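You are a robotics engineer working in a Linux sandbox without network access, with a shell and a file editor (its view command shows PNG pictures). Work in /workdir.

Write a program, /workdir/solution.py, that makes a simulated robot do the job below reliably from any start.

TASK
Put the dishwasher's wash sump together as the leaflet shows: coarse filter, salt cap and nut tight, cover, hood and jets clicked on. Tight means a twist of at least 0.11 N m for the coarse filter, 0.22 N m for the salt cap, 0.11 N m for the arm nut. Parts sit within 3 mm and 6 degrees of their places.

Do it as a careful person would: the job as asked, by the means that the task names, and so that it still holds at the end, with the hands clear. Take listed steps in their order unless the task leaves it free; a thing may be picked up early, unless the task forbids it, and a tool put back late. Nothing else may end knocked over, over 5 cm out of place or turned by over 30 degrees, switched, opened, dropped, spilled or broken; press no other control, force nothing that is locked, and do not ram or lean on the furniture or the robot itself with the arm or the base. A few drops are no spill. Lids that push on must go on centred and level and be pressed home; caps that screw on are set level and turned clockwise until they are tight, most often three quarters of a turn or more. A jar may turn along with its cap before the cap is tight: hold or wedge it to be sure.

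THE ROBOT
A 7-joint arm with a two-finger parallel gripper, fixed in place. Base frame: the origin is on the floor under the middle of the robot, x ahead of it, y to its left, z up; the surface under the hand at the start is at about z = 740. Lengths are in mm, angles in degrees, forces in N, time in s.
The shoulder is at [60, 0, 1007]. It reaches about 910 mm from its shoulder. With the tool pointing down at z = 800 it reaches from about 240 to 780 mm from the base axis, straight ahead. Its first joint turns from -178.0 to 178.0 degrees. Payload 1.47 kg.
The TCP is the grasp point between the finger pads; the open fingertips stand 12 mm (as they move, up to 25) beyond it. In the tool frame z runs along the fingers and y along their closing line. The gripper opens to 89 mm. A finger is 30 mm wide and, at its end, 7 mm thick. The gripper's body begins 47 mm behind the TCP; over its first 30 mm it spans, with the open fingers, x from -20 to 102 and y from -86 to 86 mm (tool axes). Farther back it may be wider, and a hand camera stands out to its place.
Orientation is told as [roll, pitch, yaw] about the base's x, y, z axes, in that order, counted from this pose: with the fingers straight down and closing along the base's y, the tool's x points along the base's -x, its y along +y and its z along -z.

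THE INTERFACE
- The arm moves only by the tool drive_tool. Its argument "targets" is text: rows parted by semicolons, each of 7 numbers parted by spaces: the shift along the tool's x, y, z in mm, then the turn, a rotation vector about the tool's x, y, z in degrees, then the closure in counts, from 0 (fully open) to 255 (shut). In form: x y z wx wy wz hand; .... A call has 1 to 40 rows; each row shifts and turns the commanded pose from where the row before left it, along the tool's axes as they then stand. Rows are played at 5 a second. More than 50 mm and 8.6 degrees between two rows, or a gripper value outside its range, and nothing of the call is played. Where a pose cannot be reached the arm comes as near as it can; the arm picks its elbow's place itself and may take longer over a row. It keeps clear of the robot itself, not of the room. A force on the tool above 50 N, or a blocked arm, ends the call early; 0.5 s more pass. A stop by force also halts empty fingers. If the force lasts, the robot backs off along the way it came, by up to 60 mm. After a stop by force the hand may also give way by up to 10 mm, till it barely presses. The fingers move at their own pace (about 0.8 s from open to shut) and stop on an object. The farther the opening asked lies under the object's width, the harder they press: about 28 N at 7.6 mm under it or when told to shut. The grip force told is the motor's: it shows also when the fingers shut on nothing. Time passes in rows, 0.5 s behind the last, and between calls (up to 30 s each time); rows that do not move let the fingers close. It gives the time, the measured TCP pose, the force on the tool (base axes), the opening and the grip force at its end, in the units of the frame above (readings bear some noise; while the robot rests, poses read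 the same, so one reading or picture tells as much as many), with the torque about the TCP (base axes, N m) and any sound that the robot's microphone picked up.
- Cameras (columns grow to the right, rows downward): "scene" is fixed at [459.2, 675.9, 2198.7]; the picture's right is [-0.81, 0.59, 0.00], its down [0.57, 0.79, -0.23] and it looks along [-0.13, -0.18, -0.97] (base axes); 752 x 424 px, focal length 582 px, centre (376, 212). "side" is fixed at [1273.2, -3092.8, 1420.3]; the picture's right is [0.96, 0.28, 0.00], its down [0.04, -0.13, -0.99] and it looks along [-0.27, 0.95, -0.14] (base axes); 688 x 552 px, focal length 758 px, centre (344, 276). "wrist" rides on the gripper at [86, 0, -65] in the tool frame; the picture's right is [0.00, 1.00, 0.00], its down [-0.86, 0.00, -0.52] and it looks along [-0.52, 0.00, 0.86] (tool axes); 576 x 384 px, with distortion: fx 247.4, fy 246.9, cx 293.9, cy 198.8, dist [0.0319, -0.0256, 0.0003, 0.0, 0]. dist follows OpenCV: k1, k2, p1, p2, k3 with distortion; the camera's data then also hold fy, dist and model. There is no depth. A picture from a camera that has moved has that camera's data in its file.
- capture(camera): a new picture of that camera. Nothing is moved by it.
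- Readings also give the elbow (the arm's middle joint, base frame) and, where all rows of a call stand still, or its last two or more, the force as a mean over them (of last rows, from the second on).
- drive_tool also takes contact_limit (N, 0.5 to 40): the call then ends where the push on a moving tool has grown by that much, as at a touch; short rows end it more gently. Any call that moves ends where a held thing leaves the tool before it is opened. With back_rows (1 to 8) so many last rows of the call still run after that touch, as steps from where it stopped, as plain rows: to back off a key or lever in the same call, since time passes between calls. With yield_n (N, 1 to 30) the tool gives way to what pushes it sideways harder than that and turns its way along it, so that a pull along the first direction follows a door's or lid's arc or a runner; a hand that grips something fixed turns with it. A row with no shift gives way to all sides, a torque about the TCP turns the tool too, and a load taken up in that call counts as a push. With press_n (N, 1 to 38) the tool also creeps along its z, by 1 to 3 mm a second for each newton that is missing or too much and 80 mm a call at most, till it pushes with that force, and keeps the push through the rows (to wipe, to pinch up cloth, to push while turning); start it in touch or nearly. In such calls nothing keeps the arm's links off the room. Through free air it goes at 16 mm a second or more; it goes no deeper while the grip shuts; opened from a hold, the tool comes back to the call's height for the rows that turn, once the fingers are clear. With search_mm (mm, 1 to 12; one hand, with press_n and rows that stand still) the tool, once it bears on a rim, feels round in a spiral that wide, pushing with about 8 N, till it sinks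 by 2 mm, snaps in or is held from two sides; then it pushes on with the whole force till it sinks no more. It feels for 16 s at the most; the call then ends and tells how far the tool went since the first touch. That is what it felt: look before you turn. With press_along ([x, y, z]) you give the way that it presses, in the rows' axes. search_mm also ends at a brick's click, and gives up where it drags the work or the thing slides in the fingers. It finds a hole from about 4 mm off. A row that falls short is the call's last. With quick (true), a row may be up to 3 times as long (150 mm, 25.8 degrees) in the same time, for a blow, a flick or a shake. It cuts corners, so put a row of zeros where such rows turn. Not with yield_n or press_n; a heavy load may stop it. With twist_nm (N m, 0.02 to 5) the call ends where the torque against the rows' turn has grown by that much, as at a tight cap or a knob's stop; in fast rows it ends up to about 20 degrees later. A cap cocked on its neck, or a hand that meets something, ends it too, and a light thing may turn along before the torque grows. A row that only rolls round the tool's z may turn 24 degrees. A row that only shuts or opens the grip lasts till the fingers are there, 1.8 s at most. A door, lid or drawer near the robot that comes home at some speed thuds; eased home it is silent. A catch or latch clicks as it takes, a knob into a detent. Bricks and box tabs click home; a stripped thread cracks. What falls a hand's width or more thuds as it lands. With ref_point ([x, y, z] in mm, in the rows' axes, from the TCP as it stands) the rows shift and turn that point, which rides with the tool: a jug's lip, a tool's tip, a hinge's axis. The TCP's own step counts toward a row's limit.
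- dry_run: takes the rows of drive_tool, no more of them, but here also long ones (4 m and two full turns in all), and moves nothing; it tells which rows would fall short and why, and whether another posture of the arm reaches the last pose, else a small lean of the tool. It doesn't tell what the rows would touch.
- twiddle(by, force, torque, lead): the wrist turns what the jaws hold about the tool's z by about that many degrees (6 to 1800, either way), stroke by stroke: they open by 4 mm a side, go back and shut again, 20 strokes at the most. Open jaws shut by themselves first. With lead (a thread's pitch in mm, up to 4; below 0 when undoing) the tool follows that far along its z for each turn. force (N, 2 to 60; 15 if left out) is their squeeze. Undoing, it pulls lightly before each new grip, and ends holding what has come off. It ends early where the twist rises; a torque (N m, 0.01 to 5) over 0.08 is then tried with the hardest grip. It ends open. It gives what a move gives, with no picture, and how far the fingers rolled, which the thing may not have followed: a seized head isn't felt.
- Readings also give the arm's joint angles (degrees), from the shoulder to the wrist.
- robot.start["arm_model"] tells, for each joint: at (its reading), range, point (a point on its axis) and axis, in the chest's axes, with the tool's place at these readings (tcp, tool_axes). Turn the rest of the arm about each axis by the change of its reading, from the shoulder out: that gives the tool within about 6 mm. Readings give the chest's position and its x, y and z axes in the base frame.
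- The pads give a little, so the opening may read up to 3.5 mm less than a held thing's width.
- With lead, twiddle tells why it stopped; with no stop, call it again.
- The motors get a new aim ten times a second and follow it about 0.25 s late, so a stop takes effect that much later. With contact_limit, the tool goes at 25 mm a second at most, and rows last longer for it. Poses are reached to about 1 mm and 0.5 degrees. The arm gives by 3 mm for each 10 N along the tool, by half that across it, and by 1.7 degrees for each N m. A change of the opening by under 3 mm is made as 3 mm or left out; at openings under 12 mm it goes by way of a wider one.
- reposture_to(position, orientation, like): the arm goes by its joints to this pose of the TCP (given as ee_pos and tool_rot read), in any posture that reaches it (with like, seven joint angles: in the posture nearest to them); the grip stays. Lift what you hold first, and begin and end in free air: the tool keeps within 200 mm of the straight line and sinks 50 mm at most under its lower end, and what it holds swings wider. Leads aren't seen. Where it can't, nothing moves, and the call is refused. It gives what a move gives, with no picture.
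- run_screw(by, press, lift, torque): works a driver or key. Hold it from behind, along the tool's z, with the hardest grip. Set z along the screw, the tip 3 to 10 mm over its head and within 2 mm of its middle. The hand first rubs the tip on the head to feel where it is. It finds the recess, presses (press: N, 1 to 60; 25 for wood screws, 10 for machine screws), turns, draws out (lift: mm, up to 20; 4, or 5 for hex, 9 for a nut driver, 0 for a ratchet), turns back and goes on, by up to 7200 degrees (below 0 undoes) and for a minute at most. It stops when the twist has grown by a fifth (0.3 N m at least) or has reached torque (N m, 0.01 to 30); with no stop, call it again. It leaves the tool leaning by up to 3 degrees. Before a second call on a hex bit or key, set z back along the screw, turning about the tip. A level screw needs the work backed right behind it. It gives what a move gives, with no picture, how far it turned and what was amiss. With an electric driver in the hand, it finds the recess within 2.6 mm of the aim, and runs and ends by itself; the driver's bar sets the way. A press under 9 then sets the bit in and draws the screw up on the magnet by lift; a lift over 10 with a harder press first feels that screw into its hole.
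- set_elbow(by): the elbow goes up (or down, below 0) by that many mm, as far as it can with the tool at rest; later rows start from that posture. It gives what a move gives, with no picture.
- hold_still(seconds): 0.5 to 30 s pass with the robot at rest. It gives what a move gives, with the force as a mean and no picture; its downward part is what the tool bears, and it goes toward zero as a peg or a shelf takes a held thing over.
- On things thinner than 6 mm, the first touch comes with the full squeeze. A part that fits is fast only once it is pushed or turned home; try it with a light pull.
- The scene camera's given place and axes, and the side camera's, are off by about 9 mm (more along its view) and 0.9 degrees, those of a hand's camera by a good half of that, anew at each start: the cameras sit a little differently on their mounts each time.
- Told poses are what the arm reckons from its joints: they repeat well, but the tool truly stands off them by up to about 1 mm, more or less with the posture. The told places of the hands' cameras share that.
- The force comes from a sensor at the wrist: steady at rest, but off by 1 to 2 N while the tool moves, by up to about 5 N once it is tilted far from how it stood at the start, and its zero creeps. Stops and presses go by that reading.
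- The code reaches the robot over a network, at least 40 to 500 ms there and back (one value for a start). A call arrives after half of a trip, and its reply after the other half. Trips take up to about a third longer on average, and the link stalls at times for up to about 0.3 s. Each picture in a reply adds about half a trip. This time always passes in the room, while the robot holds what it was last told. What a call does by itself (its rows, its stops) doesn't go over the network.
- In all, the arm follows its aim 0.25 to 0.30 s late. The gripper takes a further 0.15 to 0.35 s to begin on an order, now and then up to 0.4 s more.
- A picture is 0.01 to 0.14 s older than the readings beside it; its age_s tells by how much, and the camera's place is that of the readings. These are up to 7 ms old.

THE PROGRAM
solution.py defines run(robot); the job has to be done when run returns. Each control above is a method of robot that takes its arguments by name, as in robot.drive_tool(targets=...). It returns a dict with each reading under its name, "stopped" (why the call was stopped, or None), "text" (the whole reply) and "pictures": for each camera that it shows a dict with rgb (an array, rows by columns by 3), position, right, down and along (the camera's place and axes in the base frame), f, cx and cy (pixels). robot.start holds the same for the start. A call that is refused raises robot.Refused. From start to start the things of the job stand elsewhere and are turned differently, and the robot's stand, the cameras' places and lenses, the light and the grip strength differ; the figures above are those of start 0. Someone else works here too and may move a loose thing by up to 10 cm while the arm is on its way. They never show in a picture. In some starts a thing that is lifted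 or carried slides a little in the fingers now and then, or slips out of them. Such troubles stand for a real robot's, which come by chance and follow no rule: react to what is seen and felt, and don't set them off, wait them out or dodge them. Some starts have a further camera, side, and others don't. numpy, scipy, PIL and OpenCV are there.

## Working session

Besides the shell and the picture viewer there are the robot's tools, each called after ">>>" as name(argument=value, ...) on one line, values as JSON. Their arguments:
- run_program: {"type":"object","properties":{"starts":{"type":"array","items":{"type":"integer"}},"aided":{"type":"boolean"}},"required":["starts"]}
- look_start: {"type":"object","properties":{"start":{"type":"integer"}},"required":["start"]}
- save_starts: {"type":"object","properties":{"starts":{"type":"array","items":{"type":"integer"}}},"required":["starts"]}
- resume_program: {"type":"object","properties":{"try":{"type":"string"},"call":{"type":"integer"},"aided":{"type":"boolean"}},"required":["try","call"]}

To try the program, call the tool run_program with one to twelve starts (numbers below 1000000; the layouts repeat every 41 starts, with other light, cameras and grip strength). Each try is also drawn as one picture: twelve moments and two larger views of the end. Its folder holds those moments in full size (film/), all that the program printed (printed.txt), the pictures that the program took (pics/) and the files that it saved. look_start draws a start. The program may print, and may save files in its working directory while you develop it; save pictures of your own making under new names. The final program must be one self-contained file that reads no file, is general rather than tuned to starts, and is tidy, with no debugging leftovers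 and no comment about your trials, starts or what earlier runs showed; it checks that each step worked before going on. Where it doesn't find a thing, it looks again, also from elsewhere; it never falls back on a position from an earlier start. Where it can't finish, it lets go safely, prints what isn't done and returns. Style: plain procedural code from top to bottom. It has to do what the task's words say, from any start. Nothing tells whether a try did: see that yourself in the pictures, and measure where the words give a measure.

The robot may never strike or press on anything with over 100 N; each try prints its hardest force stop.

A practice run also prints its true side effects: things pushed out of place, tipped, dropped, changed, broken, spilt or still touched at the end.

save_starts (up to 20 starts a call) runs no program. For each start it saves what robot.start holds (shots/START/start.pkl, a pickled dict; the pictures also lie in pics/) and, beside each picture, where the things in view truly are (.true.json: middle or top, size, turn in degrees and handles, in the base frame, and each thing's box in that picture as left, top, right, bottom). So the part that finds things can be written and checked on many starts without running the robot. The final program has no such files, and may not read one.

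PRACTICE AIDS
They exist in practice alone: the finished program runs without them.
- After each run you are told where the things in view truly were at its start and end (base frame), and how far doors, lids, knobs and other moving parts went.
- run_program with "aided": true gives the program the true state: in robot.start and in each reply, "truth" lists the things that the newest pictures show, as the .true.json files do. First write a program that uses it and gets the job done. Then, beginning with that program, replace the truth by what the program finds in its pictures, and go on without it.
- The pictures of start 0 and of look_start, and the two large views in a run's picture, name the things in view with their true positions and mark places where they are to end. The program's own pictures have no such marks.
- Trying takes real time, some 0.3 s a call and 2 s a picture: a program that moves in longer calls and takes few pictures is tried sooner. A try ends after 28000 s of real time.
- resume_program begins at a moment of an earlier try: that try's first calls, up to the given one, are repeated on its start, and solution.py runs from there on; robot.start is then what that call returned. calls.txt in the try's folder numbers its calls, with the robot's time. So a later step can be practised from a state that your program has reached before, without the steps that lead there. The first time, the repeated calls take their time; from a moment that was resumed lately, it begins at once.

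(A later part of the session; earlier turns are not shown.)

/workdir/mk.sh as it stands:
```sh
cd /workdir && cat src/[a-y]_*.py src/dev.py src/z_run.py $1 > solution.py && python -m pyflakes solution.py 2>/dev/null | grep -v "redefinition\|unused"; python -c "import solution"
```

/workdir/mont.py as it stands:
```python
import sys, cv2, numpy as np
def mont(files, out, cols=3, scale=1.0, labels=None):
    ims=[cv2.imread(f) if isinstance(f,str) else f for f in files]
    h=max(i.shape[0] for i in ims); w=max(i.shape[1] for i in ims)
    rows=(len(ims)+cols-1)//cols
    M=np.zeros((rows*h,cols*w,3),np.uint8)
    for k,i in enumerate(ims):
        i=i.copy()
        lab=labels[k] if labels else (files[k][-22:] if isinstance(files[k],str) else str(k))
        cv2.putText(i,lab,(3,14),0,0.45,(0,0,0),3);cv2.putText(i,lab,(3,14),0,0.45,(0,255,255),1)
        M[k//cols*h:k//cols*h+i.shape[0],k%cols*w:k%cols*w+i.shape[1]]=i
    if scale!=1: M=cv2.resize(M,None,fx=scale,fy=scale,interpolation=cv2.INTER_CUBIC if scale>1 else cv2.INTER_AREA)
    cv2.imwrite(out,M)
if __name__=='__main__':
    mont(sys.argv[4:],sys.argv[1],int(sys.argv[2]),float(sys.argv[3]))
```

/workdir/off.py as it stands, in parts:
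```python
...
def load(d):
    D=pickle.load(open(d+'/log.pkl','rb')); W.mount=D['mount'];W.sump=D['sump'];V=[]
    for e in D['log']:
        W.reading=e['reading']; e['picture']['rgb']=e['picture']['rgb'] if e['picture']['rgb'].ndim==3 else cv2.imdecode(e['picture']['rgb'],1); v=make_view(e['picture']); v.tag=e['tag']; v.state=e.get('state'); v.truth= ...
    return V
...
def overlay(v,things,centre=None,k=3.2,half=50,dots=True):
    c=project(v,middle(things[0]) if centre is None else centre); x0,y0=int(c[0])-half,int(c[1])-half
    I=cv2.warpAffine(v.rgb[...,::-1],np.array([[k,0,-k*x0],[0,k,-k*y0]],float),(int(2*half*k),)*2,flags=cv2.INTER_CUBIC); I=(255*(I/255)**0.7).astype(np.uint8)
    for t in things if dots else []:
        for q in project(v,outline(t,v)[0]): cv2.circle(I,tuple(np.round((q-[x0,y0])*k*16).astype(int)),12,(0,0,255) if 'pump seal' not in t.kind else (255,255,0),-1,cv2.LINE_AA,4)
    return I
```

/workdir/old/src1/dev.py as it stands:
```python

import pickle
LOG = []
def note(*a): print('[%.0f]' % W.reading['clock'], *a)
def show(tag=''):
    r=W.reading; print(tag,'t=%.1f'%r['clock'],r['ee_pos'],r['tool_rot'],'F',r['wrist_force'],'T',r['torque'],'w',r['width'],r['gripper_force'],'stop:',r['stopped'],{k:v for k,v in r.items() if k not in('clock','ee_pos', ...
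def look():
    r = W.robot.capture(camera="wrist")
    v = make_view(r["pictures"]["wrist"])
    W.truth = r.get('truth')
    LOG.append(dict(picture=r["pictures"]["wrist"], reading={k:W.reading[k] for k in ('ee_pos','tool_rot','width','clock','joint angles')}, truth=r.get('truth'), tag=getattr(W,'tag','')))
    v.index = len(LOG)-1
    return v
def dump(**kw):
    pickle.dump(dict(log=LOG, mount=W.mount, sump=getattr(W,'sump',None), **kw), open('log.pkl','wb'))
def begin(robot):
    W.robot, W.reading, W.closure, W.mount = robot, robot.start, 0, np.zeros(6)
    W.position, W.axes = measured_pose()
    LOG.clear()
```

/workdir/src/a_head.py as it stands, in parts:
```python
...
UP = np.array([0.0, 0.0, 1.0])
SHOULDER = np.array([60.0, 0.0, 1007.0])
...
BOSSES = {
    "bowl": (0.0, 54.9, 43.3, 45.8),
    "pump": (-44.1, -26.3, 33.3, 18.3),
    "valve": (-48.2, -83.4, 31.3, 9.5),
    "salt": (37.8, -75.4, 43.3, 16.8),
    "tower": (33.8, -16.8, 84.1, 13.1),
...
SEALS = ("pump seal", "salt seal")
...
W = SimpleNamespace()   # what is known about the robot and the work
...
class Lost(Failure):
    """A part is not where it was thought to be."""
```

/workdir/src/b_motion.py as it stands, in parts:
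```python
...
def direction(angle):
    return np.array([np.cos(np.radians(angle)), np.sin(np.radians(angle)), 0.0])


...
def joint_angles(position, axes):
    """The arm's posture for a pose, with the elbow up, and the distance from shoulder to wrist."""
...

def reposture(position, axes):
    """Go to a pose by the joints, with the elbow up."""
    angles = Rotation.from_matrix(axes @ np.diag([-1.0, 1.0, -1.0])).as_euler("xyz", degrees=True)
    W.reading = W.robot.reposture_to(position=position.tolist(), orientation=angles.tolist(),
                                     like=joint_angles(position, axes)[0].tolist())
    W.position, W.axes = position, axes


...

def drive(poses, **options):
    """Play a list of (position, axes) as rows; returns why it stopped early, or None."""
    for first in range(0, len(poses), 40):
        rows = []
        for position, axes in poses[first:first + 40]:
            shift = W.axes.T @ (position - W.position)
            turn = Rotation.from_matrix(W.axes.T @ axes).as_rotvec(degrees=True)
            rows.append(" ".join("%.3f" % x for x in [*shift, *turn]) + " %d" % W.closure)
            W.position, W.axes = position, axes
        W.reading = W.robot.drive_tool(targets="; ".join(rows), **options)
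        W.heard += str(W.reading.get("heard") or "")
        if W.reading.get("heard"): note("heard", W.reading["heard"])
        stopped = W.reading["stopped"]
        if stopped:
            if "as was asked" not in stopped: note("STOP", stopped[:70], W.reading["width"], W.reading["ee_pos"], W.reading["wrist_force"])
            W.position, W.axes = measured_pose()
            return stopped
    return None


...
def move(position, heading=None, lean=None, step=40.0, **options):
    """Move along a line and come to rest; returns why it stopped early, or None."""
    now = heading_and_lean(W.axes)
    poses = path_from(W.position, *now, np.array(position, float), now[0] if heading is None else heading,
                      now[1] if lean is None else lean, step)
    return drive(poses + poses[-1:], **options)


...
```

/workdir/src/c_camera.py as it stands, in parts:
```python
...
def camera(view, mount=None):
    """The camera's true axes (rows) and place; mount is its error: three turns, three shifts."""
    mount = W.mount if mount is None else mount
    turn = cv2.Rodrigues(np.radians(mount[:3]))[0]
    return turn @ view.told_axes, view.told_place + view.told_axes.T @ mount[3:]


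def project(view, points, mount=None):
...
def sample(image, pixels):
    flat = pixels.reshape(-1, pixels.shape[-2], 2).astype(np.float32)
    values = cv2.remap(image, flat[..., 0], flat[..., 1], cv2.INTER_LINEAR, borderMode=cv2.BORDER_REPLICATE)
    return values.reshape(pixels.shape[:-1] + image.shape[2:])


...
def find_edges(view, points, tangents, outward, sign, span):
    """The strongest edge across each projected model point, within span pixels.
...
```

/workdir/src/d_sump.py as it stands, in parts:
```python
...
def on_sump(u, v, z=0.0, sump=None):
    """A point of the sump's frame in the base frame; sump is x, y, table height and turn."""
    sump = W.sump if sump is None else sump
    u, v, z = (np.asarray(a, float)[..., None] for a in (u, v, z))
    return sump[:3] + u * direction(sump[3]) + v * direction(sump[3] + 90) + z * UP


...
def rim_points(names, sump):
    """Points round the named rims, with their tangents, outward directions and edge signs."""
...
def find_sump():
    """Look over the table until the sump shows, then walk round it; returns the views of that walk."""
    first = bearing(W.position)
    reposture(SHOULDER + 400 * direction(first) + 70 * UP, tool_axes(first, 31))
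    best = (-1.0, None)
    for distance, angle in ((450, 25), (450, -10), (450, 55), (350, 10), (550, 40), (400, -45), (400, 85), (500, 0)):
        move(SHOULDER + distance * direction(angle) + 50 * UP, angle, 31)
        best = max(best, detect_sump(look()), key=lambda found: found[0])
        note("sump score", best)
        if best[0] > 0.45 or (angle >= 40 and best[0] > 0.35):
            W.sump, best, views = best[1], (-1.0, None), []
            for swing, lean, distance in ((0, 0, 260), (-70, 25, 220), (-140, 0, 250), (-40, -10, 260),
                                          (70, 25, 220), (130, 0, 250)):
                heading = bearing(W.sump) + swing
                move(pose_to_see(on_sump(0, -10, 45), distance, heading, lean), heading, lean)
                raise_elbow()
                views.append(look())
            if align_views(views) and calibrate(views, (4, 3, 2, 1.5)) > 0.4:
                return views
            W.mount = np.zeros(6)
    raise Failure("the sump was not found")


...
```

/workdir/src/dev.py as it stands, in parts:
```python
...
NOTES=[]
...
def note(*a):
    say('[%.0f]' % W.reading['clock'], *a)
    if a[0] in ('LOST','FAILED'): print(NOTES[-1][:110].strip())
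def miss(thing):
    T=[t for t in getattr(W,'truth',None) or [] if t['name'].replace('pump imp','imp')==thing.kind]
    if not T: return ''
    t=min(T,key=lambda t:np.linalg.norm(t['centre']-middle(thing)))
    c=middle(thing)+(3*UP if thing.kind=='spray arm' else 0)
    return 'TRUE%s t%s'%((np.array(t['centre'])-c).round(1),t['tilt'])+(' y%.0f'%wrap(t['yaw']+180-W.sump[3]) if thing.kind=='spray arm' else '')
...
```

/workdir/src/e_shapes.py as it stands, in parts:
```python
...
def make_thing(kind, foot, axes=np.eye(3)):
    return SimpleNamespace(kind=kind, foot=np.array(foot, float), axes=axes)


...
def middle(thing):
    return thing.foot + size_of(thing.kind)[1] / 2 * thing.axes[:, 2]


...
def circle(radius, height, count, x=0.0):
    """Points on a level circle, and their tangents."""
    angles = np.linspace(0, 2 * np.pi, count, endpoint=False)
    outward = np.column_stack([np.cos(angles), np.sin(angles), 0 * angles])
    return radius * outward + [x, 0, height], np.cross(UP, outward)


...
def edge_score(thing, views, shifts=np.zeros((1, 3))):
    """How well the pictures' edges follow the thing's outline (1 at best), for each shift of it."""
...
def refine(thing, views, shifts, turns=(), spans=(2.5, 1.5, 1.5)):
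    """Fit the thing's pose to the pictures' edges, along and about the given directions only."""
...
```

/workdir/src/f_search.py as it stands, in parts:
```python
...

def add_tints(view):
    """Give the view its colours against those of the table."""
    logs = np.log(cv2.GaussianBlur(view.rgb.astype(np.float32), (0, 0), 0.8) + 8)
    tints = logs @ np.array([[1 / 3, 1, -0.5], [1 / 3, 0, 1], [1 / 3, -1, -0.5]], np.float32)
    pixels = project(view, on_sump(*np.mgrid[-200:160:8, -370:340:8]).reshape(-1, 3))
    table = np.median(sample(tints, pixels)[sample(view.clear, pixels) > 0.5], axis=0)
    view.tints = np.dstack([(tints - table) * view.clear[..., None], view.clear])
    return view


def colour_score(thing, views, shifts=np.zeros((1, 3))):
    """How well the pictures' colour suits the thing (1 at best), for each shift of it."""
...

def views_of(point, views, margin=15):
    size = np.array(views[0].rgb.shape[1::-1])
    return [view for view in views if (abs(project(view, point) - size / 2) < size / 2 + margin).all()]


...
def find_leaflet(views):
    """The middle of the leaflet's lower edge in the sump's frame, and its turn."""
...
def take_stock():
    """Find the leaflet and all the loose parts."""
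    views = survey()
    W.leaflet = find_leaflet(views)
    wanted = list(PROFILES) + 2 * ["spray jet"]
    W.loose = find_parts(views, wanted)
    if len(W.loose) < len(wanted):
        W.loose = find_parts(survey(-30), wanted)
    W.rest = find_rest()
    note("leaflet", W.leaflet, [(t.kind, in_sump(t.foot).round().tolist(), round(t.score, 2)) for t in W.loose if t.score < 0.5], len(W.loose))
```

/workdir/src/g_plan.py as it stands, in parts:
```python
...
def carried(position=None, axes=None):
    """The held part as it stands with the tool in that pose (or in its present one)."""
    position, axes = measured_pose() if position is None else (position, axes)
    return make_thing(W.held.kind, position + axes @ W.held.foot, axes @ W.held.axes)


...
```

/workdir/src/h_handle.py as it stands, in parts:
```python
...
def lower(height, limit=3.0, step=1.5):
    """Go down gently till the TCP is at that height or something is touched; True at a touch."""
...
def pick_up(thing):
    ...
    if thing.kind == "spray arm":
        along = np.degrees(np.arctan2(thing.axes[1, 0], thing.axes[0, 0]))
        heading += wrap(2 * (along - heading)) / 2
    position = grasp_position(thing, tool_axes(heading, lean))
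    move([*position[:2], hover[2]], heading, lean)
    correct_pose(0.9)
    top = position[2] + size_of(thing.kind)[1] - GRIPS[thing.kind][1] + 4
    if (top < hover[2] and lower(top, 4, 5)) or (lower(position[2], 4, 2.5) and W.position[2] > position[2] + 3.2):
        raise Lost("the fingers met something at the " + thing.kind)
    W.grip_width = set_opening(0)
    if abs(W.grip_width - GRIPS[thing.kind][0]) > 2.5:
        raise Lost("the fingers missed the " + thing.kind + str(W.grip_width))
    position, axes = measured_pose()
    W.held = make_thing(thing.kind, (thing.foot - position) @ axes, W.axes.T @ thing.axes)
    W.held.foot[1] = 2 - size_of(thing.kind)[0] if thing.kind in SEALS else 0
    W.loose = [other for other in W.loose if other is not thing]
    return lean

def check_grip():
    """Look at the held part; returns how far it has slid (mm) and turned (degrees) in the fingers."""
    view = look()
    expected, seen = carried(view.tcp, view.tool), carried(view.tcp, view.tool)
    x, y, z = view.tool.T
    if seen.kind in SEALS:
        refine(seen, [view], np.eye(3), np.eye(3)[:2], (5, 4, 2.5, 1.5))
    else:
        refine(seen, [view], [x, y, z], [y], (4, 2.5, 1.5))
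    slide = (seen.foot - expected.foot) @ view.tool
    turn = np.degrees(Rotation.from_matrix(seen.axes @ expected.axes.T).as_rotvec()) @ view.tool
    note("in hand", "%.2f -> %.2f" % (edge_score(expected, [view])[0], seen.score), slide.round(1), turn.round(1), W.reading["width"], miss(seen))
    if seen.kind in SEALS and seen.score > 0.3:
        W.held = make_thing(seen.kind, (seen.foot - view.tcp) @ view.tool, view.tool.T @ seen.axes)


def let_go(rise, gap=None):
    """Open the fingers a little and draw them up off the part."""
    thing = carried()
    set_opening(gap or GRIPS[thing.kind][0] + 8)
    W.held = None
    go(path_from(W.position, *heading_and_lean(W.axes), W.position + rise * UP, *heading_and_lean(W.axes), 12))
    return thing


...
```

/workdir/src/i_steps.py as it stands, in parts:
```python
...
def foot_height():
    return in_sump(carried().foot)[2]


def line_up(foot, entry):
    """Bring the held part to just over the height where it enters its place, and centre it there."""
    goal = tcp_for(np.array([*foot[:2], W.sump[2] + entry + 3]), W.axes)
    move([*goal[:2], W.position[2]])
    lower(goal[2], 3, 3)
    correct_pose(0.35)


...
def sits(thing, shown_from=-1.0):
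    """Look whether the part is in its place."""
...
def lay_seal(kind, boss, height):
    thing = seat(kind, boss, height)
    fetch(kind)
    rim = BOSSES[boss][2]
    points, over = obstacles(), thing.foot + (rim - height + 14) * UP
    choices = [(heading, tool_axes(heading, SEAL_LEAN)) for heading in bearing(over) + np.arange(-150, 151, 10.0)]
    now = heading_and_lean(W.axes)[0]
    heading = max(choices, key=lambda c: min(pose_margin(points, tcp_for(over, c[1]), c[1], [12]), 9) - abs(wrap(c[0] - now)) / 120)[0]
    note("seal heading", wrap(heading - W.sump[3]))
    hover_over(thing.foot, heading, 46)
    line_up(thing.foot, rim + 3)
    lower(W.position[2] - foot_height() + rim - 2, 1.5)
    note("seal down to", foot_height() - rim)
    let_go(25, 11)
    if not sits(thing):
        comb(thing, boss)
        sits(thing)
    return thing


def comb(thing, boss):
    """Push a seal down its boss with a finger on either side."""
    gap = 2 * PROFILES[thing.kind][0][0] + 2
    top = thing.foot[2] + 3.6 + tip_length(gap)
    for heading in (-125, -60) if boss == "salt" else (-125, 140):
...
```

View /workdir/v/a.png

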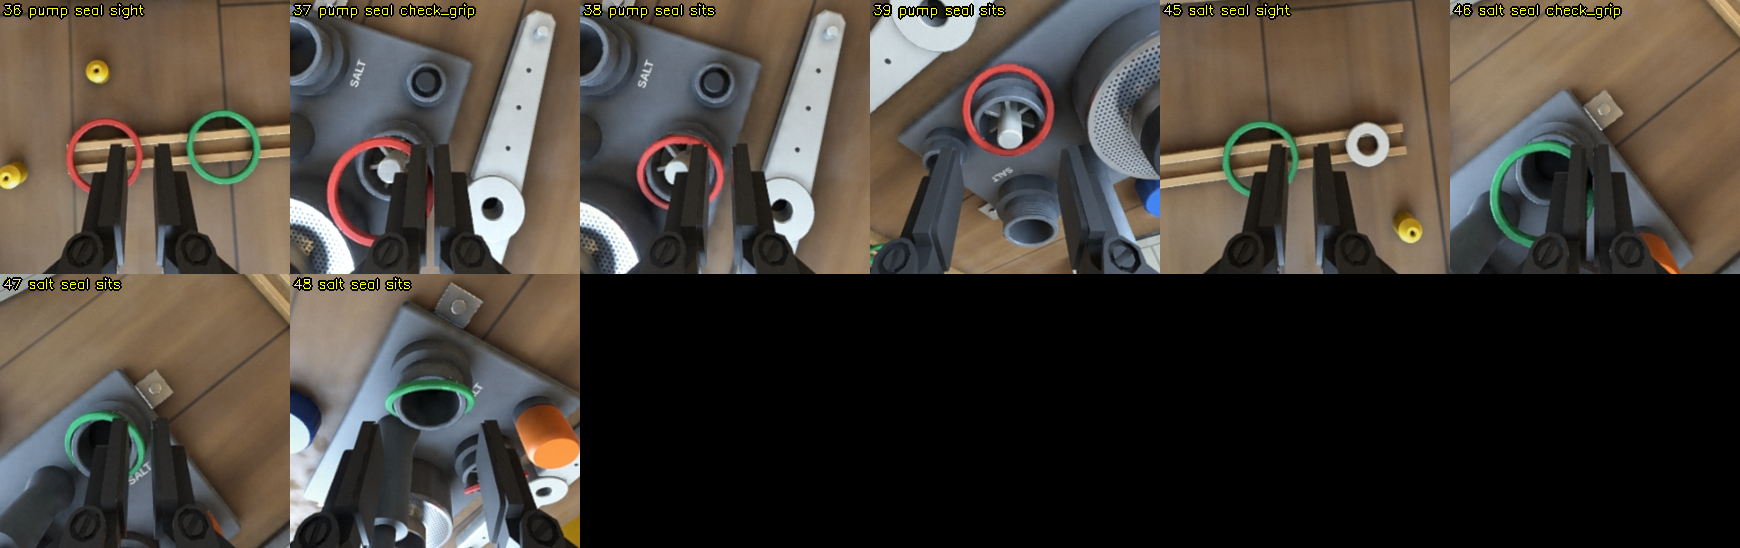

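```bash
cd /workdir; cat > x2.py <<'E'
from off import *
ims=[]
for run,idx in (('runs/024_start6',(37,46)),('runs/023_start3',None),('runs/024_start0',None)):
    V=load(run)
    for v in V:
        if 'seal check_grip' in v.tag:
            h=v.state['held']; W.held=h; W.mount=v.state['mount']; W.sump=v.state['sump']
            e=carried(v.tcp,v.tool); s=carried(v.tcp,v.tool)
            refine(s,[v],np.eye(3),np.eye(3)[:2],(5,4,2.5,1.5))
            W.truth=v.truth
            print(run,v.index,e.kind,miss(e),miss(s),s.score, [ (t['size']) for t in v.truth if t['name']==e.kind])
            ims+= [overlay(v,[e],half=75,k=3,dots=False),overlay(v,[s],centre=middle(e),half=75,k=3)]
mont(ims,'v/a.png',4,1.0,['']*len(ims))
E
python x2.py; grep -a "seal" runs/023_start3/notes.txt runs/024_start0/notes.txt | cut -c1-200
```

```text
runs/024_start6 37 pump seal TRUE[-4.1  2.4  0.6] t2 TRUE[-3.4  1.1  0.2] t2 0.4543129776861564 [[53.0, 53.0, 4.0]]
runs/024_start6 46 salt seal TRUE[-5.2 -2.2  2.3] t4 TRUE[-2.3 -0.8  3.4] t4 0.40819882886552444 [[51.0, 51.0, 4.0]]
runs/023_start3 54 pump seal TRUE[-1.4 -1.4  1. ] t2 TRUE[-0.7 -0.1 -1.3] t2 0.7595895837766333 [[53.0, 53.0, 4.0]]
runs/023_start3 63 salt seal TRUE[ 1.8 -3.3  0.5] t2 TRUE[-0.4 -0.6 -0.3] t2 0.7011208298043407 [[51.0, 51.0, 4.0]]
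runs/024_start0 44 salt seal TRUE[-2.8 -0.6  0.8] t2 TRUE[-0.2 -0.9 -1. ] t2 0.7472064197330387 [[51.0, 51.0, 4.0]]
runs/024_start0/notes.txt:[286] pick pump seal [   2. -287.    9.] heading -155 lean 35.0
runs/024_start0/notes.txt:[289] sight pump seal 0.75 TRUE[-0.4 -0.5  0.2] t0
runs/024_start0/notes.txt:[296] seal heading -84.92104554768369
runs/024_start0/notes.txt:[298] LOST the pump seal slipped out of the fingers
runs/024_start0/notes.txt:[360] pick salt seal [ -82. -278.    9.] heading -96 lean 35.0
runs/024_start0/notes.txt:[363] sight salt seal 0.77 TRUE[-0.1 -1.3  0.2] t0
runs/024_start0/notes.txt:[370] seal heading -32.03593506948931
runs/024_start0/notes.txt:[379] seal down to 4.055871700782589
runs/024_start0/notes.txt:[382] SITS salt seal rise 1.0 score 0.64 0.67 [ 1.2 -0.9  2.5] tilt 0.6 TRUE[-0.3 -0.8  0.2] t0grep: runs/023_start3/notes.txt: No such file or directory
```

View /workdir/v/a.png

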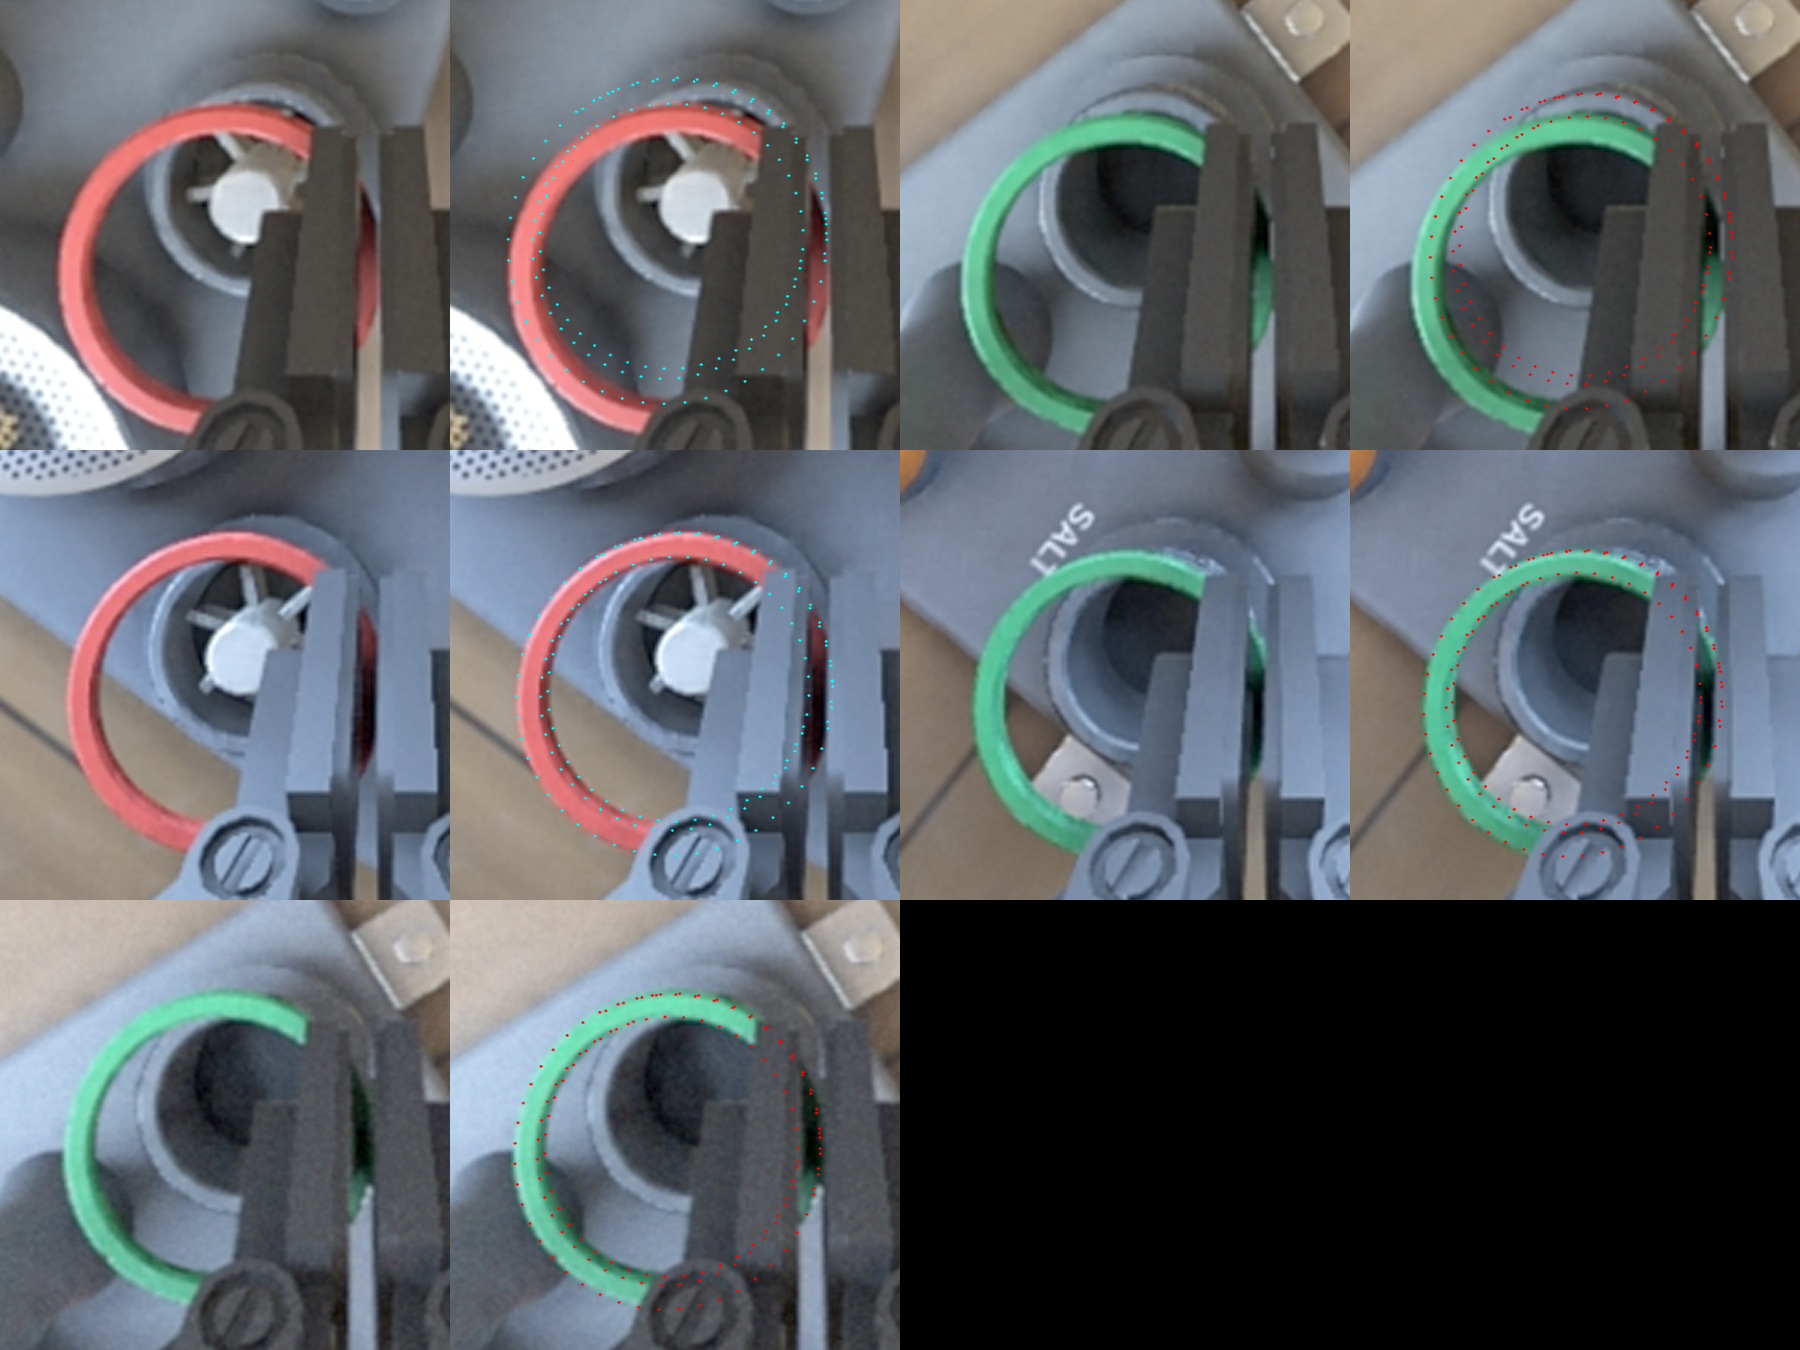

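```bash
cd /workdir; ls old; grep -ln -i "seal" old/* | head; for d in runs/00[5-7]* runs/009* runs/01*; do echo $d $(wc -l < $d/calls.txt) $(grep -a -i -c seal $d/printed.txt); done; cat x1.py | head -30
```

```text
ba.py
devlib.py
e1.py
e10.py
e11.py
e12.py
e13.py
e14.py
e15.py
e2.py
e3.py
e4.py
e5.py
e6.py
e7.py
e8.py
e9.py
geo.py
m1.py
m2.py
m3.py
rz.py
src1
t.py
x2.py
old/e10.py
old/e11.py
old/e2.py
old/e7.py
old/e8.py
old/e9.py
old/x2.py
runs/005_start3 90 2
runs/006_start3 103 0
runs/007_start3 59 0
runs/009_start3 107 0
runs/010_start3 196 1
runs/011_start3 216 7
runs/012_start3 310 6
runs/013_start3 408 3
runs/014_start3 511 1
runs/015_start3 608 0
runs/016_start3 628 0
runs/017_start3 654 0
runs/018_start3 749 0
runs/019_start20 264 0
runs/019_start3 266 0
def setup3(robot):
    begin(robot)
    W.sump=np.array([453.57, 59.82, 740.05, 0.1]); W.mount=np.array([0.181, 0.17, 0.234, 2.851, -6.064, -5.397])
    W.closure=counts(robot.start['width']+1)
TR={'fine filter':(505,311,47,46),'filter plate':(326,304,98,19),'pump impeller':(432,370,33,34),'pump seal':(590,-213,53,13),'check valve':(270,-271,18,32),
'salt seal':(506,-206,51,13),'bearing ring':(431,-200,29,13),'spray arm':(286,47,43,24),'coarse filter':(565,226,53,48),'pump cover':(624,340,52,26),'valve hood':(370,-147,33,29),
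'salt cap':(573,-87,52,20),'arm nut':(449,-271,28,18),'j1':(338,9,15,16),'j2':(265,-150,15,16),'j3':(403,-89,15,16)}
def tcp_for(xy,tipz,w): return np.array([xy[0],xy[1],W.sump[2]+tipz+tip_length(w)])
def best_heading(name,p,ops,extra=[]):
    pts=[sump_points()]+[column(t[:2],t[2]/2,t[3]) for n,t in TR.items() if n!=name]+extra
    pts+=[column((286-0.035*d*-1,47-d),15,24) for d in range(-135,136,15)] if 'spray arm' in TR and name!='spray arm' else []
    pts+=[block(-58,142,-510,-375,111),block(190,300,-190,290,150,20)]
    pts=np.concatenate(pts); pts=pts[np.linalg.norm(pts[:,:2]-p[:2],axis=1)<140]
    hs=bearing(p)+np.arange(-150,151,10)
    c=[min(clearance(pts,p,tool_axes(h),ops),12)-abs(h-bearing(p))/100 for h in hs]
    note(name,'heading',hs[np.argmax(c)].round(),'clear',np.max(c).round(1))
    return hs[np.argmax(c)]
def hover(p,h,z=200):
    move([*W.position[:2],max(W.position[2],740+z)]); move([p[0],p[1],740+z],h,0); reposture([p[0],p[1],740+z],h,0)
def pick(name,tipz,w,margin=14,close=0,h=None):
    p=tcp_for(TR[name],tipz,w)
    if h is None: h=best_heading(name,p,[w,w+margin])
    W.closure=counts(w+margin); hover(p,h)
    move(p+25*UP); s=move(p,step=5,contact_limit=5)
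    W.tag=name+' before'; look()
    set_opening(close); drive([(W.position,W.axes)]*2); show('grip '+name)
    move(p+25*UP,step=8); move([*p[:2],940]); W.tag=name+' held'; look(); 
    TR.pop(name); W.below=p[2]-W.sump[2]
def feel(bottom_from,bottom_to,fmax=6,step=1.0):
    move([*W.position[:2],W.sump[2]+bottom_from+W.below],step=15)grep: old/src1: Is a directory
```

```bash
cd /workdir; cat old/e7.py old/e8.py | cut -c1-200 | head -60; grep -a -i -B1 -A6 seal runs/011_start3/printed.txt | cut -c1-170 | head -50
```

```text
def run(robot):
    setup3(robot)
    for n in ('fine filter','filter plate','coarse filter'): TR.pop(n)
    try:
        pick('check valve',22,11); over('valve',-110); feel(36,0,step=2); release(22); tr('check valve')
        pick('pump impeller',23,15); over('pump',-120); feel(38,0,step=2); release(26); tr('pump impeller')
        p=tcp_for(TR['pump seal'],7,53); W.closure=counts(66); hover(p,-5+0*bearing(p)); move(p+25*UP); move(p,step=5,contact_limit=5)
        for w in (58,54.5,51,47.5):
            set_opening(w); drive([(W.position,W.axes)]*3); show('w=%g'%w); W.tag='seal %g'%w; look()
        move(p+25*UP,step=8); show(); W.tag='seal up'; look(); tr('pump seal')
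    finally: dump()
def run(robot):
    setup3(robot)
    try:
        c=np.array([590,-213,0.]); h=-5
        p=tcp_for(c,6,45); W.closure=counts(62); reposture(p+30*UP,h); move(p,step=5,contact_limit=5)
        for w in (42,):
            set_opening(w); drive([(W.position,W.axes)]*3); show('w=%g'%w); W.tag='seal %g'%w; look()
        move(p+25*UP,step=8); show(); W.tag='seal up'; look(); tr('pump seal')
        move(p,step=5); set_opening(62); move(p+30*UP); look(); tr('pump seal')
        c=np.array([*[t['centre'] for t in W.truth if t['name']=='pump seal'][0]],float)
        p=tcp_for(c+24.3*tool_axes(h)[:,1],8,5); W.closure=counts(18); move(p+30*UP); move(p,step=5,contact_limit=5); show('down'); W.tag='wall open'; look()
        set_opening(0); drive([(W.position,W.axes)]*3); show('wall'); W.tag='wall shut'; look()
        move(p+25*UP,step=8); show(); W.tag='seal up'; look(); tr('pump seal')
        move(p+125*UP,step=30); show(); W.tag='seal up'; look(); tr('pump seal')
        move(p,step=10); set_opening(18); move(p+30*UP); look(); tr('pump seal')
        c=np.array([*[t['centre'] for t in W.truth if t['name']=='pump seal'][0]],float)
        A=tool_axes(h,35); c[2]=751
        p=c+24.3*A[:,1]+11*A[:,0]-(24.8-4)*A[:,2]; move(p+30*UP,h,35); move(p,step=5,contact_limit=5); show('down'); W.tag='lean open'; look()
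        set_opening(0); drive([(W.position,W.axes)]*3); show('lean'); W.tag='lean shut'; look()
        move(p+25*UP,step=8); show(); W.tag='seal up'; look(); tr('pump seal')
        move(p+125*UP,step=30); show(); W.tag='seal up'; look(); tr('pump seal')
    finally: dump()
 t=288.9 [590.1, -212.9, 794.5] [-0.3, -0.1, 174.8] F [0.4, 0.3, -0.2] T [-0.03, 0.06, 0.0] w 41.5 0.0 stop: None {}
   truth pump seal [ 136.  -274.1   11. ] [749.0, 753.0] tilt 0 yaw -95.0
   truth pump seal [ 138.  -274.1   11. ] [749.0, 753.0] tilt 0 yaw -95.0
down t=298.8 [590.2, -238.4, 773.9] [-0.2, 0.1, 175.2] F [-0.1, 0.4, 0.5] T [-0.03, 0.01, 0.02] w 18.3 0.0 stop: stopped in row 8: the force on the tool changed by as muc
wall t=301.8 [590.2, -238.4, 774.0] [-0.2, 0.1, 175.2] F [0.0, 0.5, -0.2] T [-0.06, 0.0, 0.01] w 0.0 20.1 stop: None {'mean force': [-0.03, 0.37, -0.2]}
 t=303.7 [589.6, -238.0, 797.3] [-0.1, 0.1, 175.2] F [0.3, 0.2, -0.1] T [-0.03, 0.04, 0.0] w 0.0 19.6 stop: None {}
   truth pump seal [ 136.9 -278.1   11. ] [749.0, 753.0] tilt 0 yaw -94.0
 t=305.7 [589.2, -238.1, 897.5] [-0.1, 0.1, 175.2] F [0.2, 0.1, -0.2] T [-0.01, 0.04, 0.01] w 0.0 19.9 stop: None {}
   truth pump seal [ 136.9 -278.1   11. ] [749.0, 753.0] tilt 0 yaw -94.0
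   truth pump seal [ 136.9 -277.1   11. ] [749.0, 753.0] tilt 0 yaw -94.0
down t=316.9 [585.7, -240.5, 774.0] [0.0, 34.8, 174.9] F [0.4, 0.3, 0.1] T [-0.02, 0.06, -0.01] w 18.0 0.1 stop: None {}
lean t=320.1 [585.9, -240.7, 774.1] [0.0, 34.8, 174.9] F [0.4, 0.3, 0.0] T [-0.03, 0.06, -0.02] w 4.3 25.9 stop: None {'mean force': [0.46, 0.26, 0.1]}
 t=322.1 [585.6, -240.3, 799.1] [0.0, 34.8, 174.9] F [0.4, 0.2, 0.0] T [-0.01, 0.05, -0.02] w 4.3 25.7 stop: None {}
   truth pump seal [ 136.9 -277.1   37. ] [774.0, 779.0] tilt 2 yaw -94.0
 t=324.2 [585.6, -240.8, 899.2] [0.0, 34.8, 174.9] F [0.2, 0.1, -0.2] T [0.0, 0.01, -0.02] w 4.3 26.2 stop: None {}
   truth pump seal [ 136.9 -277.1  136. ] [874.0, 879.0] tilt 2 yaw -94.0
```

```bash
cd /workdir; cat > x2.py <<'E'
from off import *
ims=[]
for run in ('runs/024_start6','runs/023_start3','runs/024_start0'):
    V=load(run)
    vs=[v for v in V if 'measure_sump' in v.tag]
    for name in ('pump','salt'):
        u,vv,z,r=BOSSES[name]
        v=min(vs,key=lambda v:np.linalg.norm((camera(v)[1]-on_sump(u,vv,z))[:2])+1000*(sample(v.clear,project(v,on_sump(u,vv,z)[None]))[0]<0.5))
        g=np.mgrid[-32:32:0.16,-32:32:0.16]
        I=sample(v.rgb.astype(np.float32),project(v,on_sump(u+g[1],vv-g[0],z)))[...,::-1]
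        I=np.clip(255*(I/np.percentile(I,99))**0.7,0,255).astype(np.uint8).copy()
        for rr in (20,21,22,23):
            for a in np.arange(0,360,30)+rr*5: cv2.circle(I,(int(200+rr/0.16*np.cos(np.radians(a))),int(200+rr/0.16*np.sin(np.radians(a)))),1,{20:(0,0,255),21:(0,255,0),22:(255,0,0),23:(0,255,255)}[rr],-1)
        ims.append(I)
        for v in vs:
            if np.linalg.norm((camera(v)[1]-on_sump(u,vv,z)))>190: continue
            rs=np.arange(14,27,0.2); a=np.radians(np.arange(0,360,3))
            P=on_sump(u+rs[:,None]*np.cos(a),vv+rs[:,None]*np.sin(a),z+0*a*rs[:,None]); px=project(v,P)
            ok=sample(v.clear,px).min(0)>0.5
            if ok.sum()<60: continue
            G=sample(v.tone.mean(2),px)[:,ok]; d=abs(np.gradient(G,axis=0)).mean(1)
            pk=[round(rs[i],1) for i in range(1,len(rs)-1) if d[i]>d[i-1] and d[i]>d[i+1]]
            print(run[-8:],name,pk)
mont(ims,'v/a.png',4,1.0,['']*len(ims))
E
python x2.py
```

```text
4_start6 pump [14.4, 15.2, 18.4, 21.8]
4_start6 pump [18.6, 21.8, 25.4]
4_start6 salt [15.4, 17.0, 20.8, 21.6, 24.0, 25.0, 25.8]
4_start6 salt [17.0, 20.6, 24.4, 25.4, 26.0]
3_start3 pump [15.2, 15.6, 18.4, 22.0, 25.4, 25.8]
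3_start3 pump [18.6, 21.8, 25.6]
3_start3 salt [14.2, 15.2, 17.0, 20.8, 21.6, 24.6, 25.4]
3_start3 salt [17.0, 20.6, 23.4, 24.2, 25.2, 25.8, 26.2]
4_start0 pump [14.6, 15.4, 18.4, 22.0]
4_start0 pump [14.4, 18.4, 21.8, 25.6, 26.6]
4_start0 salt [15.4, 16.8, 20.8, 21.6, 22.6, 24.4, 25.2, 26.2]
4_start0 salt [16.8, 20.6, 24.2, 24.8, 25.8, 26.4]
```

View /workdir/v/a.png

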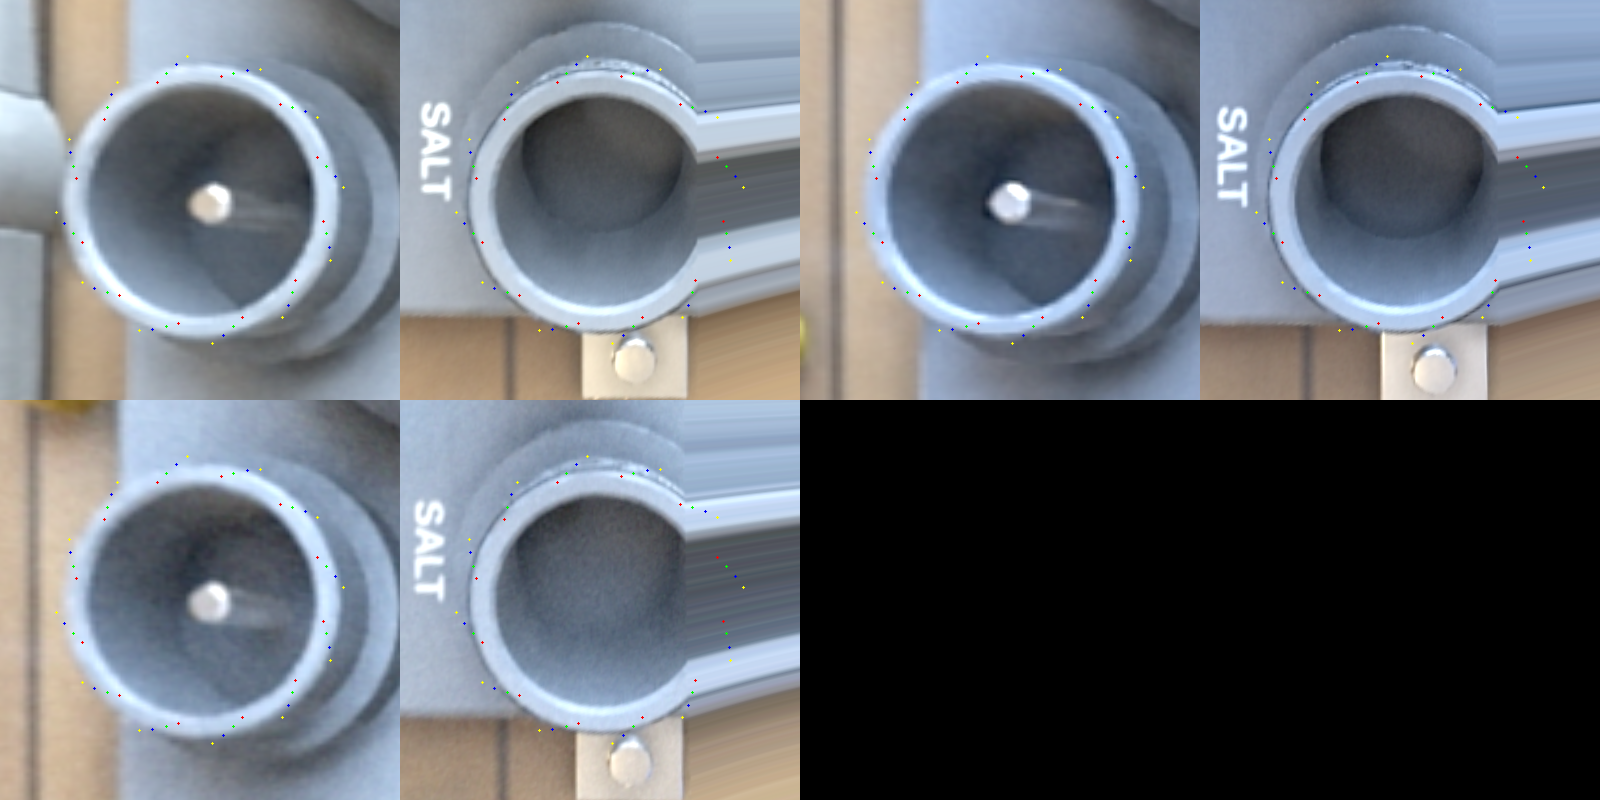

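```bash
cd /workdir/src; python - <<'E'
import re
def sub(f,a,b,n=1):
    s=open(f).read(); assert a in s,(f,a); open(f,'w').write(s.replace(a,b,n))
s=open('b_motion.py').read()
i=s.index('def reposture('); j=s.index('def drive(')
s=s[:i]+'''def reposture(position, axes, share=1.0):
    """Go to a pose by the joints, that share of the way to the posture with the elbow up."""
    angles = Rotation.from_matrix(axes @ np.diag([-1.0, 1.0, -1.0])).as_euler("xyz", degrees=True)
    like = share * joint_angles(position, axes)[0] + (1 - share) * np.array(W.reading["joint angles"])
    W.reading = W.robot.reposture_to(position=position.tolist(), orientation=angles.tolist(), like=like.tolist())
    W.position, W.axes = position, axes


def raise_elbow():
    """The elbow drifts sideways as the tool moves about: bring it back up, in stages that keep the tool still."""
    for _ in range(6):
        drift = abs(W.reading["joint angles"][2])
        if drift < 12:
            return
        try:
            reposture(W.position, W.axes, min(1.0, 18 / drift))
        except W.robot.Refused as why:
            note("REFUSED", why)
            return
    note("ELBOW", W.reading["joint angles"])


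'''+s[j:]
open('b_motion.py','w').write(s)

open('d_sump.py','a').write('''

def find_rim(boss, view):
    """The middle of a boss's rim, where this picture shows it."""
    points, tangents, outward, signs = rim_points([boss], W.sump)
    shift = np.zeros(3)
    for span in (3, 2, 1.5):
        found, normals, strength = find_edges(view, points + shift, tangents, outward, signs, span)
        shift[:2] = least_squares(lambda x: np.r_[((project(view, points + [*x, 0]) - found) * normals).sum(1)[strength > 0], x / 2],
                                  shift[:2], loss="cauchy", f_scale=0.5).x
    return on_sump(*BOSSES[boss][:3]) + shift
''')
sub('d_sump.py','''        move(SHOULDER + distance * direction(angle) + 50 * UP, angle, 31)
''','''        move(SHOULDER + distance * direction(angle) + 50 * UP, angle, 31)
        raise_elbow()
''')
sub('f_search.py','''def add_tints(view):
    """Give the view its colours against those of the table."""''','''def add_tints(view, table=None):
    """Give the view its colours against those of the table, which are taken from the view if not given."""''')
sub('f_search.py','''    pixels = project(view, on_sump(*np.mgrid[-200:160:8, -370:340:8]).reshape(-1, 3))
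    table = np.median(sample(tints, pixels)[sample(view.clear, pixels) > 0.5], axis=0)
''','''    if table is None:
        pixels = project(view, on_sump(*np.mgrid[-200:160:8, -370:340:8]).reshape(-1, 3))
        table = np.median(sample(tints, pixels)[sample(view.clear, pixels) > 0.5], axis=0)
    view.table = table
''')
sub('f_search.py','''    W.leaflet = find_leaflet(views)
''','''    W.leaflet, W.table = find_leaflet(views), np.median([view.table for view in views], axis=0)
''')
sub('f_search.py','''def views_of(''','''def swung(thing, turn):
    """The thing as it would be after that turn about its middle."""
    return make_thing(thing.kind, middle(thing) + turn @ (thing.foot - middle(thing)), turn @ thing.axes)


def best_match(choices, views, shifts):
    """The likeliest of these poses of a thing, each tried at all the shifts."""
    scores = np.array([edge_score(choice, views, shifts) * colour_score(choice, views, shifts) ** 0.2 for choice in choices])
    index, shift = np.unravel_index(scores.argmax(), scores.shape)
    best = make_thing(choices[index].kind, choices[index].foot + shifts[shift], choices[index].axes)
    best.score = scores.max()
    return best


def grid_of(*lines):
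    """All sums of one vector from each line; a line is a direction, how far it goes either way, and its step."""
    shifts = np.zeros((1, 3))
    for way, span, step in lines:
        shifts = (shifts[:, None] + np.arange(-span, span + 0.01, step)[:, None] * way).reshape(-1, 3)
    return shifts


def views_of(''')
s=open('h_handle.py').read()
i=s.index('def check_grip('); j=s.index('def let_go(')
s=s[:i]+'''def check_grip():
    """Look at the held part; returns how far it has slid (mm) and turned (degrees) in the fingers."""
    view = add_tints(look(), W.table)
    expected = carried(view.tcp, view.tool)
    x, y, z = view.tool.T
    if expected.kind in SEALS:
        seen = best_match([expected], [view], grid_of((x, 9, 0.75), (y, 1.5, 0.75), (z, 9, 0.75)))
        refine(seen, [view], np.eye(3), np.eye(3)[:2])
    else:
        seen = refine(carried(view.tcp, view.tool), [view], [x, y, z], [y], (4, 2.5, 1.5))
    slide = (seen.foot - expected.foot) @ view.tool
    turn = np.degrees(Rotation.from_matrix(seen.axes @ expected.axes.T).as_rotvec()) @ view.tool
    note("in hand", "%.2f -> %.2f" % (edge_score(expected, [view])[0], seen.score), slide.round(1), turn.round(1), W.reading["width"], miss(expected), miss(seen))
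    if seen.kind in SEALS and seen.score > 0.3:
        W.held = make_thing(seen.kind, (seen.foot - view.tcp) @ view.tool, view.tool.T @ seen.axes)
    return view


'''+s[j:]
open('h_handle.py','w').write(s)
sub('i_steps.py','''    line_up(thing.foot, rim + 3)
    lower(W.position[2] - foot_height() + rim - 2, 1.5)
    note("seal down to", foot_height() - rim)
    let_go(25, 11)
    if not sits(thing):
        comb(thing, boss)
        sits(thing)
''','''    line_up(thing.foot, rim + 3)
    for _ in range(4):
        miss = (find_rim(boss, check_grip()) - carried().foot) * [1, 1, 0]
        note("seal off by", miss.round(2))
        if np.linalg.norm(miss) < 0.3:
            break
        move(W.position + miss)
    lower(W.position[2] - foot_height() + rim - 2, 1.5)
    note("seal down to", foot_height() - rim, (find_rim(boss, check_grip()) - carried().foot).round(2))
    let_go(25, 11)
    if not sits(thing):
        comb(thing, boss)
        sits(thing)
''')
sub('h_handle.py','''        raise Lost("the fingers met something at the " + thing.kind)''','''        raise Lost("the fingers met something at the " + thing.kind + str(W.position[2] - position[2]))''')
E
cd ..; sh mk.sh; cat > x2.py <<'E'
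from off import *
for run in ('runs/024_start6','runs/023_start3','runs/024_start0'):
    V=load(run)
    W.table=np.median([add_tints(v).table for v in V if 'look_down' in v.tag][:6],axis=0)
    for v in V:
        if 'seal check_grip' in v.tag:
            W.held=v.state['held']; W.truth=v.truth; W.reading=dict(width=4,clock=0)
            look=lambda: v
            t=time.time(); check_grip(); print(NOTES[-1].strip(), time.time()-t, (find_rim(W.held.kind[:4],v)-on_sump(*BOSSES[W.held.kind[:4]][:3])).round(2))
E
python x2.py
```

```text
Traceback (most recent call last):
  File "/workdir/x2.py", line 9, in <module>
    t=time.time(); check_grip(); print(NOTES[-1].strip(), time.time()-t, (find_rim(W.held.kind[:4],v)-on_sump(*BOSSES[W.held.kind[:4]][:3])).round(2))
                   ~~~~~~~~~~^^
  File "<string>", line 1036, in check_grip
  File "<string>", line 17, in look
AttributeError: 'types.SimpleNamespace' object has no attribute 'robot'
```

```bash
cd /workdir; sed -i 's/            look=lambda: v/            import off; off.look=lambda: v/' x2.py; python x2.py
```

```text
[0] in hand 0.37 -> 0.76 [-3.2 -0.  -5.3] [-0.1  0.3 -0.1] 4 TRUE[-4.1  2.4  0.6] t2 TRUE[ 0.9 -0.1 -2. ] t2 0.08492350578308105 [ 0.43 -0.15  0.  ]
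[0] in hand 0.32 -> 0.74 [-2.7 -0.2 -6.6] [-0.1  0.9 -0.1] 4 TRUE[-5.2 -2.2  2.3] t4 TRUE[ 0.8 -1.6 -1.6] t4 0.04128551483154297 [0.74 0.67 0.  ]
[0] in hand 0.53 -> 0.79 [ 1.3  1.2 -3.9] [-0.3 -0.2 -0.2] 4 TRUE[-1.4 -1.4  1. ] t2 TRUE[-1.1  0.2 -3. ] t2 0.04019021987915039 [-0.75  0.57  0.  ]
[0] in hand 0.33 -> 0.71 [-1.9  0.  -3.4] [ 0.  -0.2  0. ] 4 TRUE[ 1.8 -3.3  0.5] t2 TRUE[-0.4 -0.5 -1.2] t2 0.03461122512817383 [-0.34 -0.33  0.  ]
[0] in hand 0.31 -> 0.71 [ 0.4  0.  -4.7] [-1.3  0.3 -0.9] 4 TRUE[-2.8 -0.6  0.8] t2 TRUE[-0.5 -0.1 -3.3] t2 0.0244598388671875 [-0.4   0.39  0.  ]
```

```bash
cd /workdir; python - <<'E'
def sub(f,a,b,n=1):
    s=open(f).read(); assert a in s,(f,a); open(f,'w').write(s.replace(a,b,n))
sub('src/h_handle.py','grid_of((x, 9, 0.75), (y, 1.5, 0.75), (z, 9, 0.75)))','grid_of((x, 9, 0.75), (z, 9, 0.75)))')
sub('src/h_handle.py','refine(seen, [view], np.eye(3), np.eye(3)[:2])','refine(seen, [view], [x, z], np.eye(3)[:2])')
E
sh mk.sh; python x2.py
```

```text
[0] in hand 0.37 -> 0.76 [-3.   0.  -5.5] [-0.6  0.3 -0.4] 4 TRUE[-4.1  2.4  0.6] t2 TRUE[ 1.  -0.1 -2.2] t2 0.03107285499572754 [ 0.43 -0.15  0.  ]
[0] in hand 0.32 -> 0.75 [-2.1  0.  -7. ] [-0.2  1.5 -0.1] 4 TRUE[-5.2 -2.2  2.3] t4 TRUE[ 0.6 -1.4 -2.2] t4 0.03006601333618164 [0.74 0.67 0.  ]
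[0] in hand 0.53 -> 0.75 [-0.8 -0.  -1.5] [ 0.4 -2.2  0.3] 4 TRUE[-1.4 -1.4  1. ] t2 TRUE[-0.2 -0.6  0.2] t2 0.025217771530151367 [-0.75  0.57  0.  ]
[0] in hand 0.33 -> 0.71 [-1.9  0.  -3.4] [-0.  -0.1 -0. ] 4 TRUE[ 1.8 -3.3  0.5] t2 TRUE[-0.4 -0.5 -1.1] t2 0.020895719528198242 [-0.34 -0.33  0.  ]
[0] in hand 0.31 -> 0.73 [ 1.2  0.1 -5.1] [-1.5  2.2 -1. ] 4 TRUE[-2.8 -0.6  0.8] t2 TRUE[-0.9 -0.2 -4. ] t2 0.02265644073486328 [-0.4   0.39  0.  ]
```

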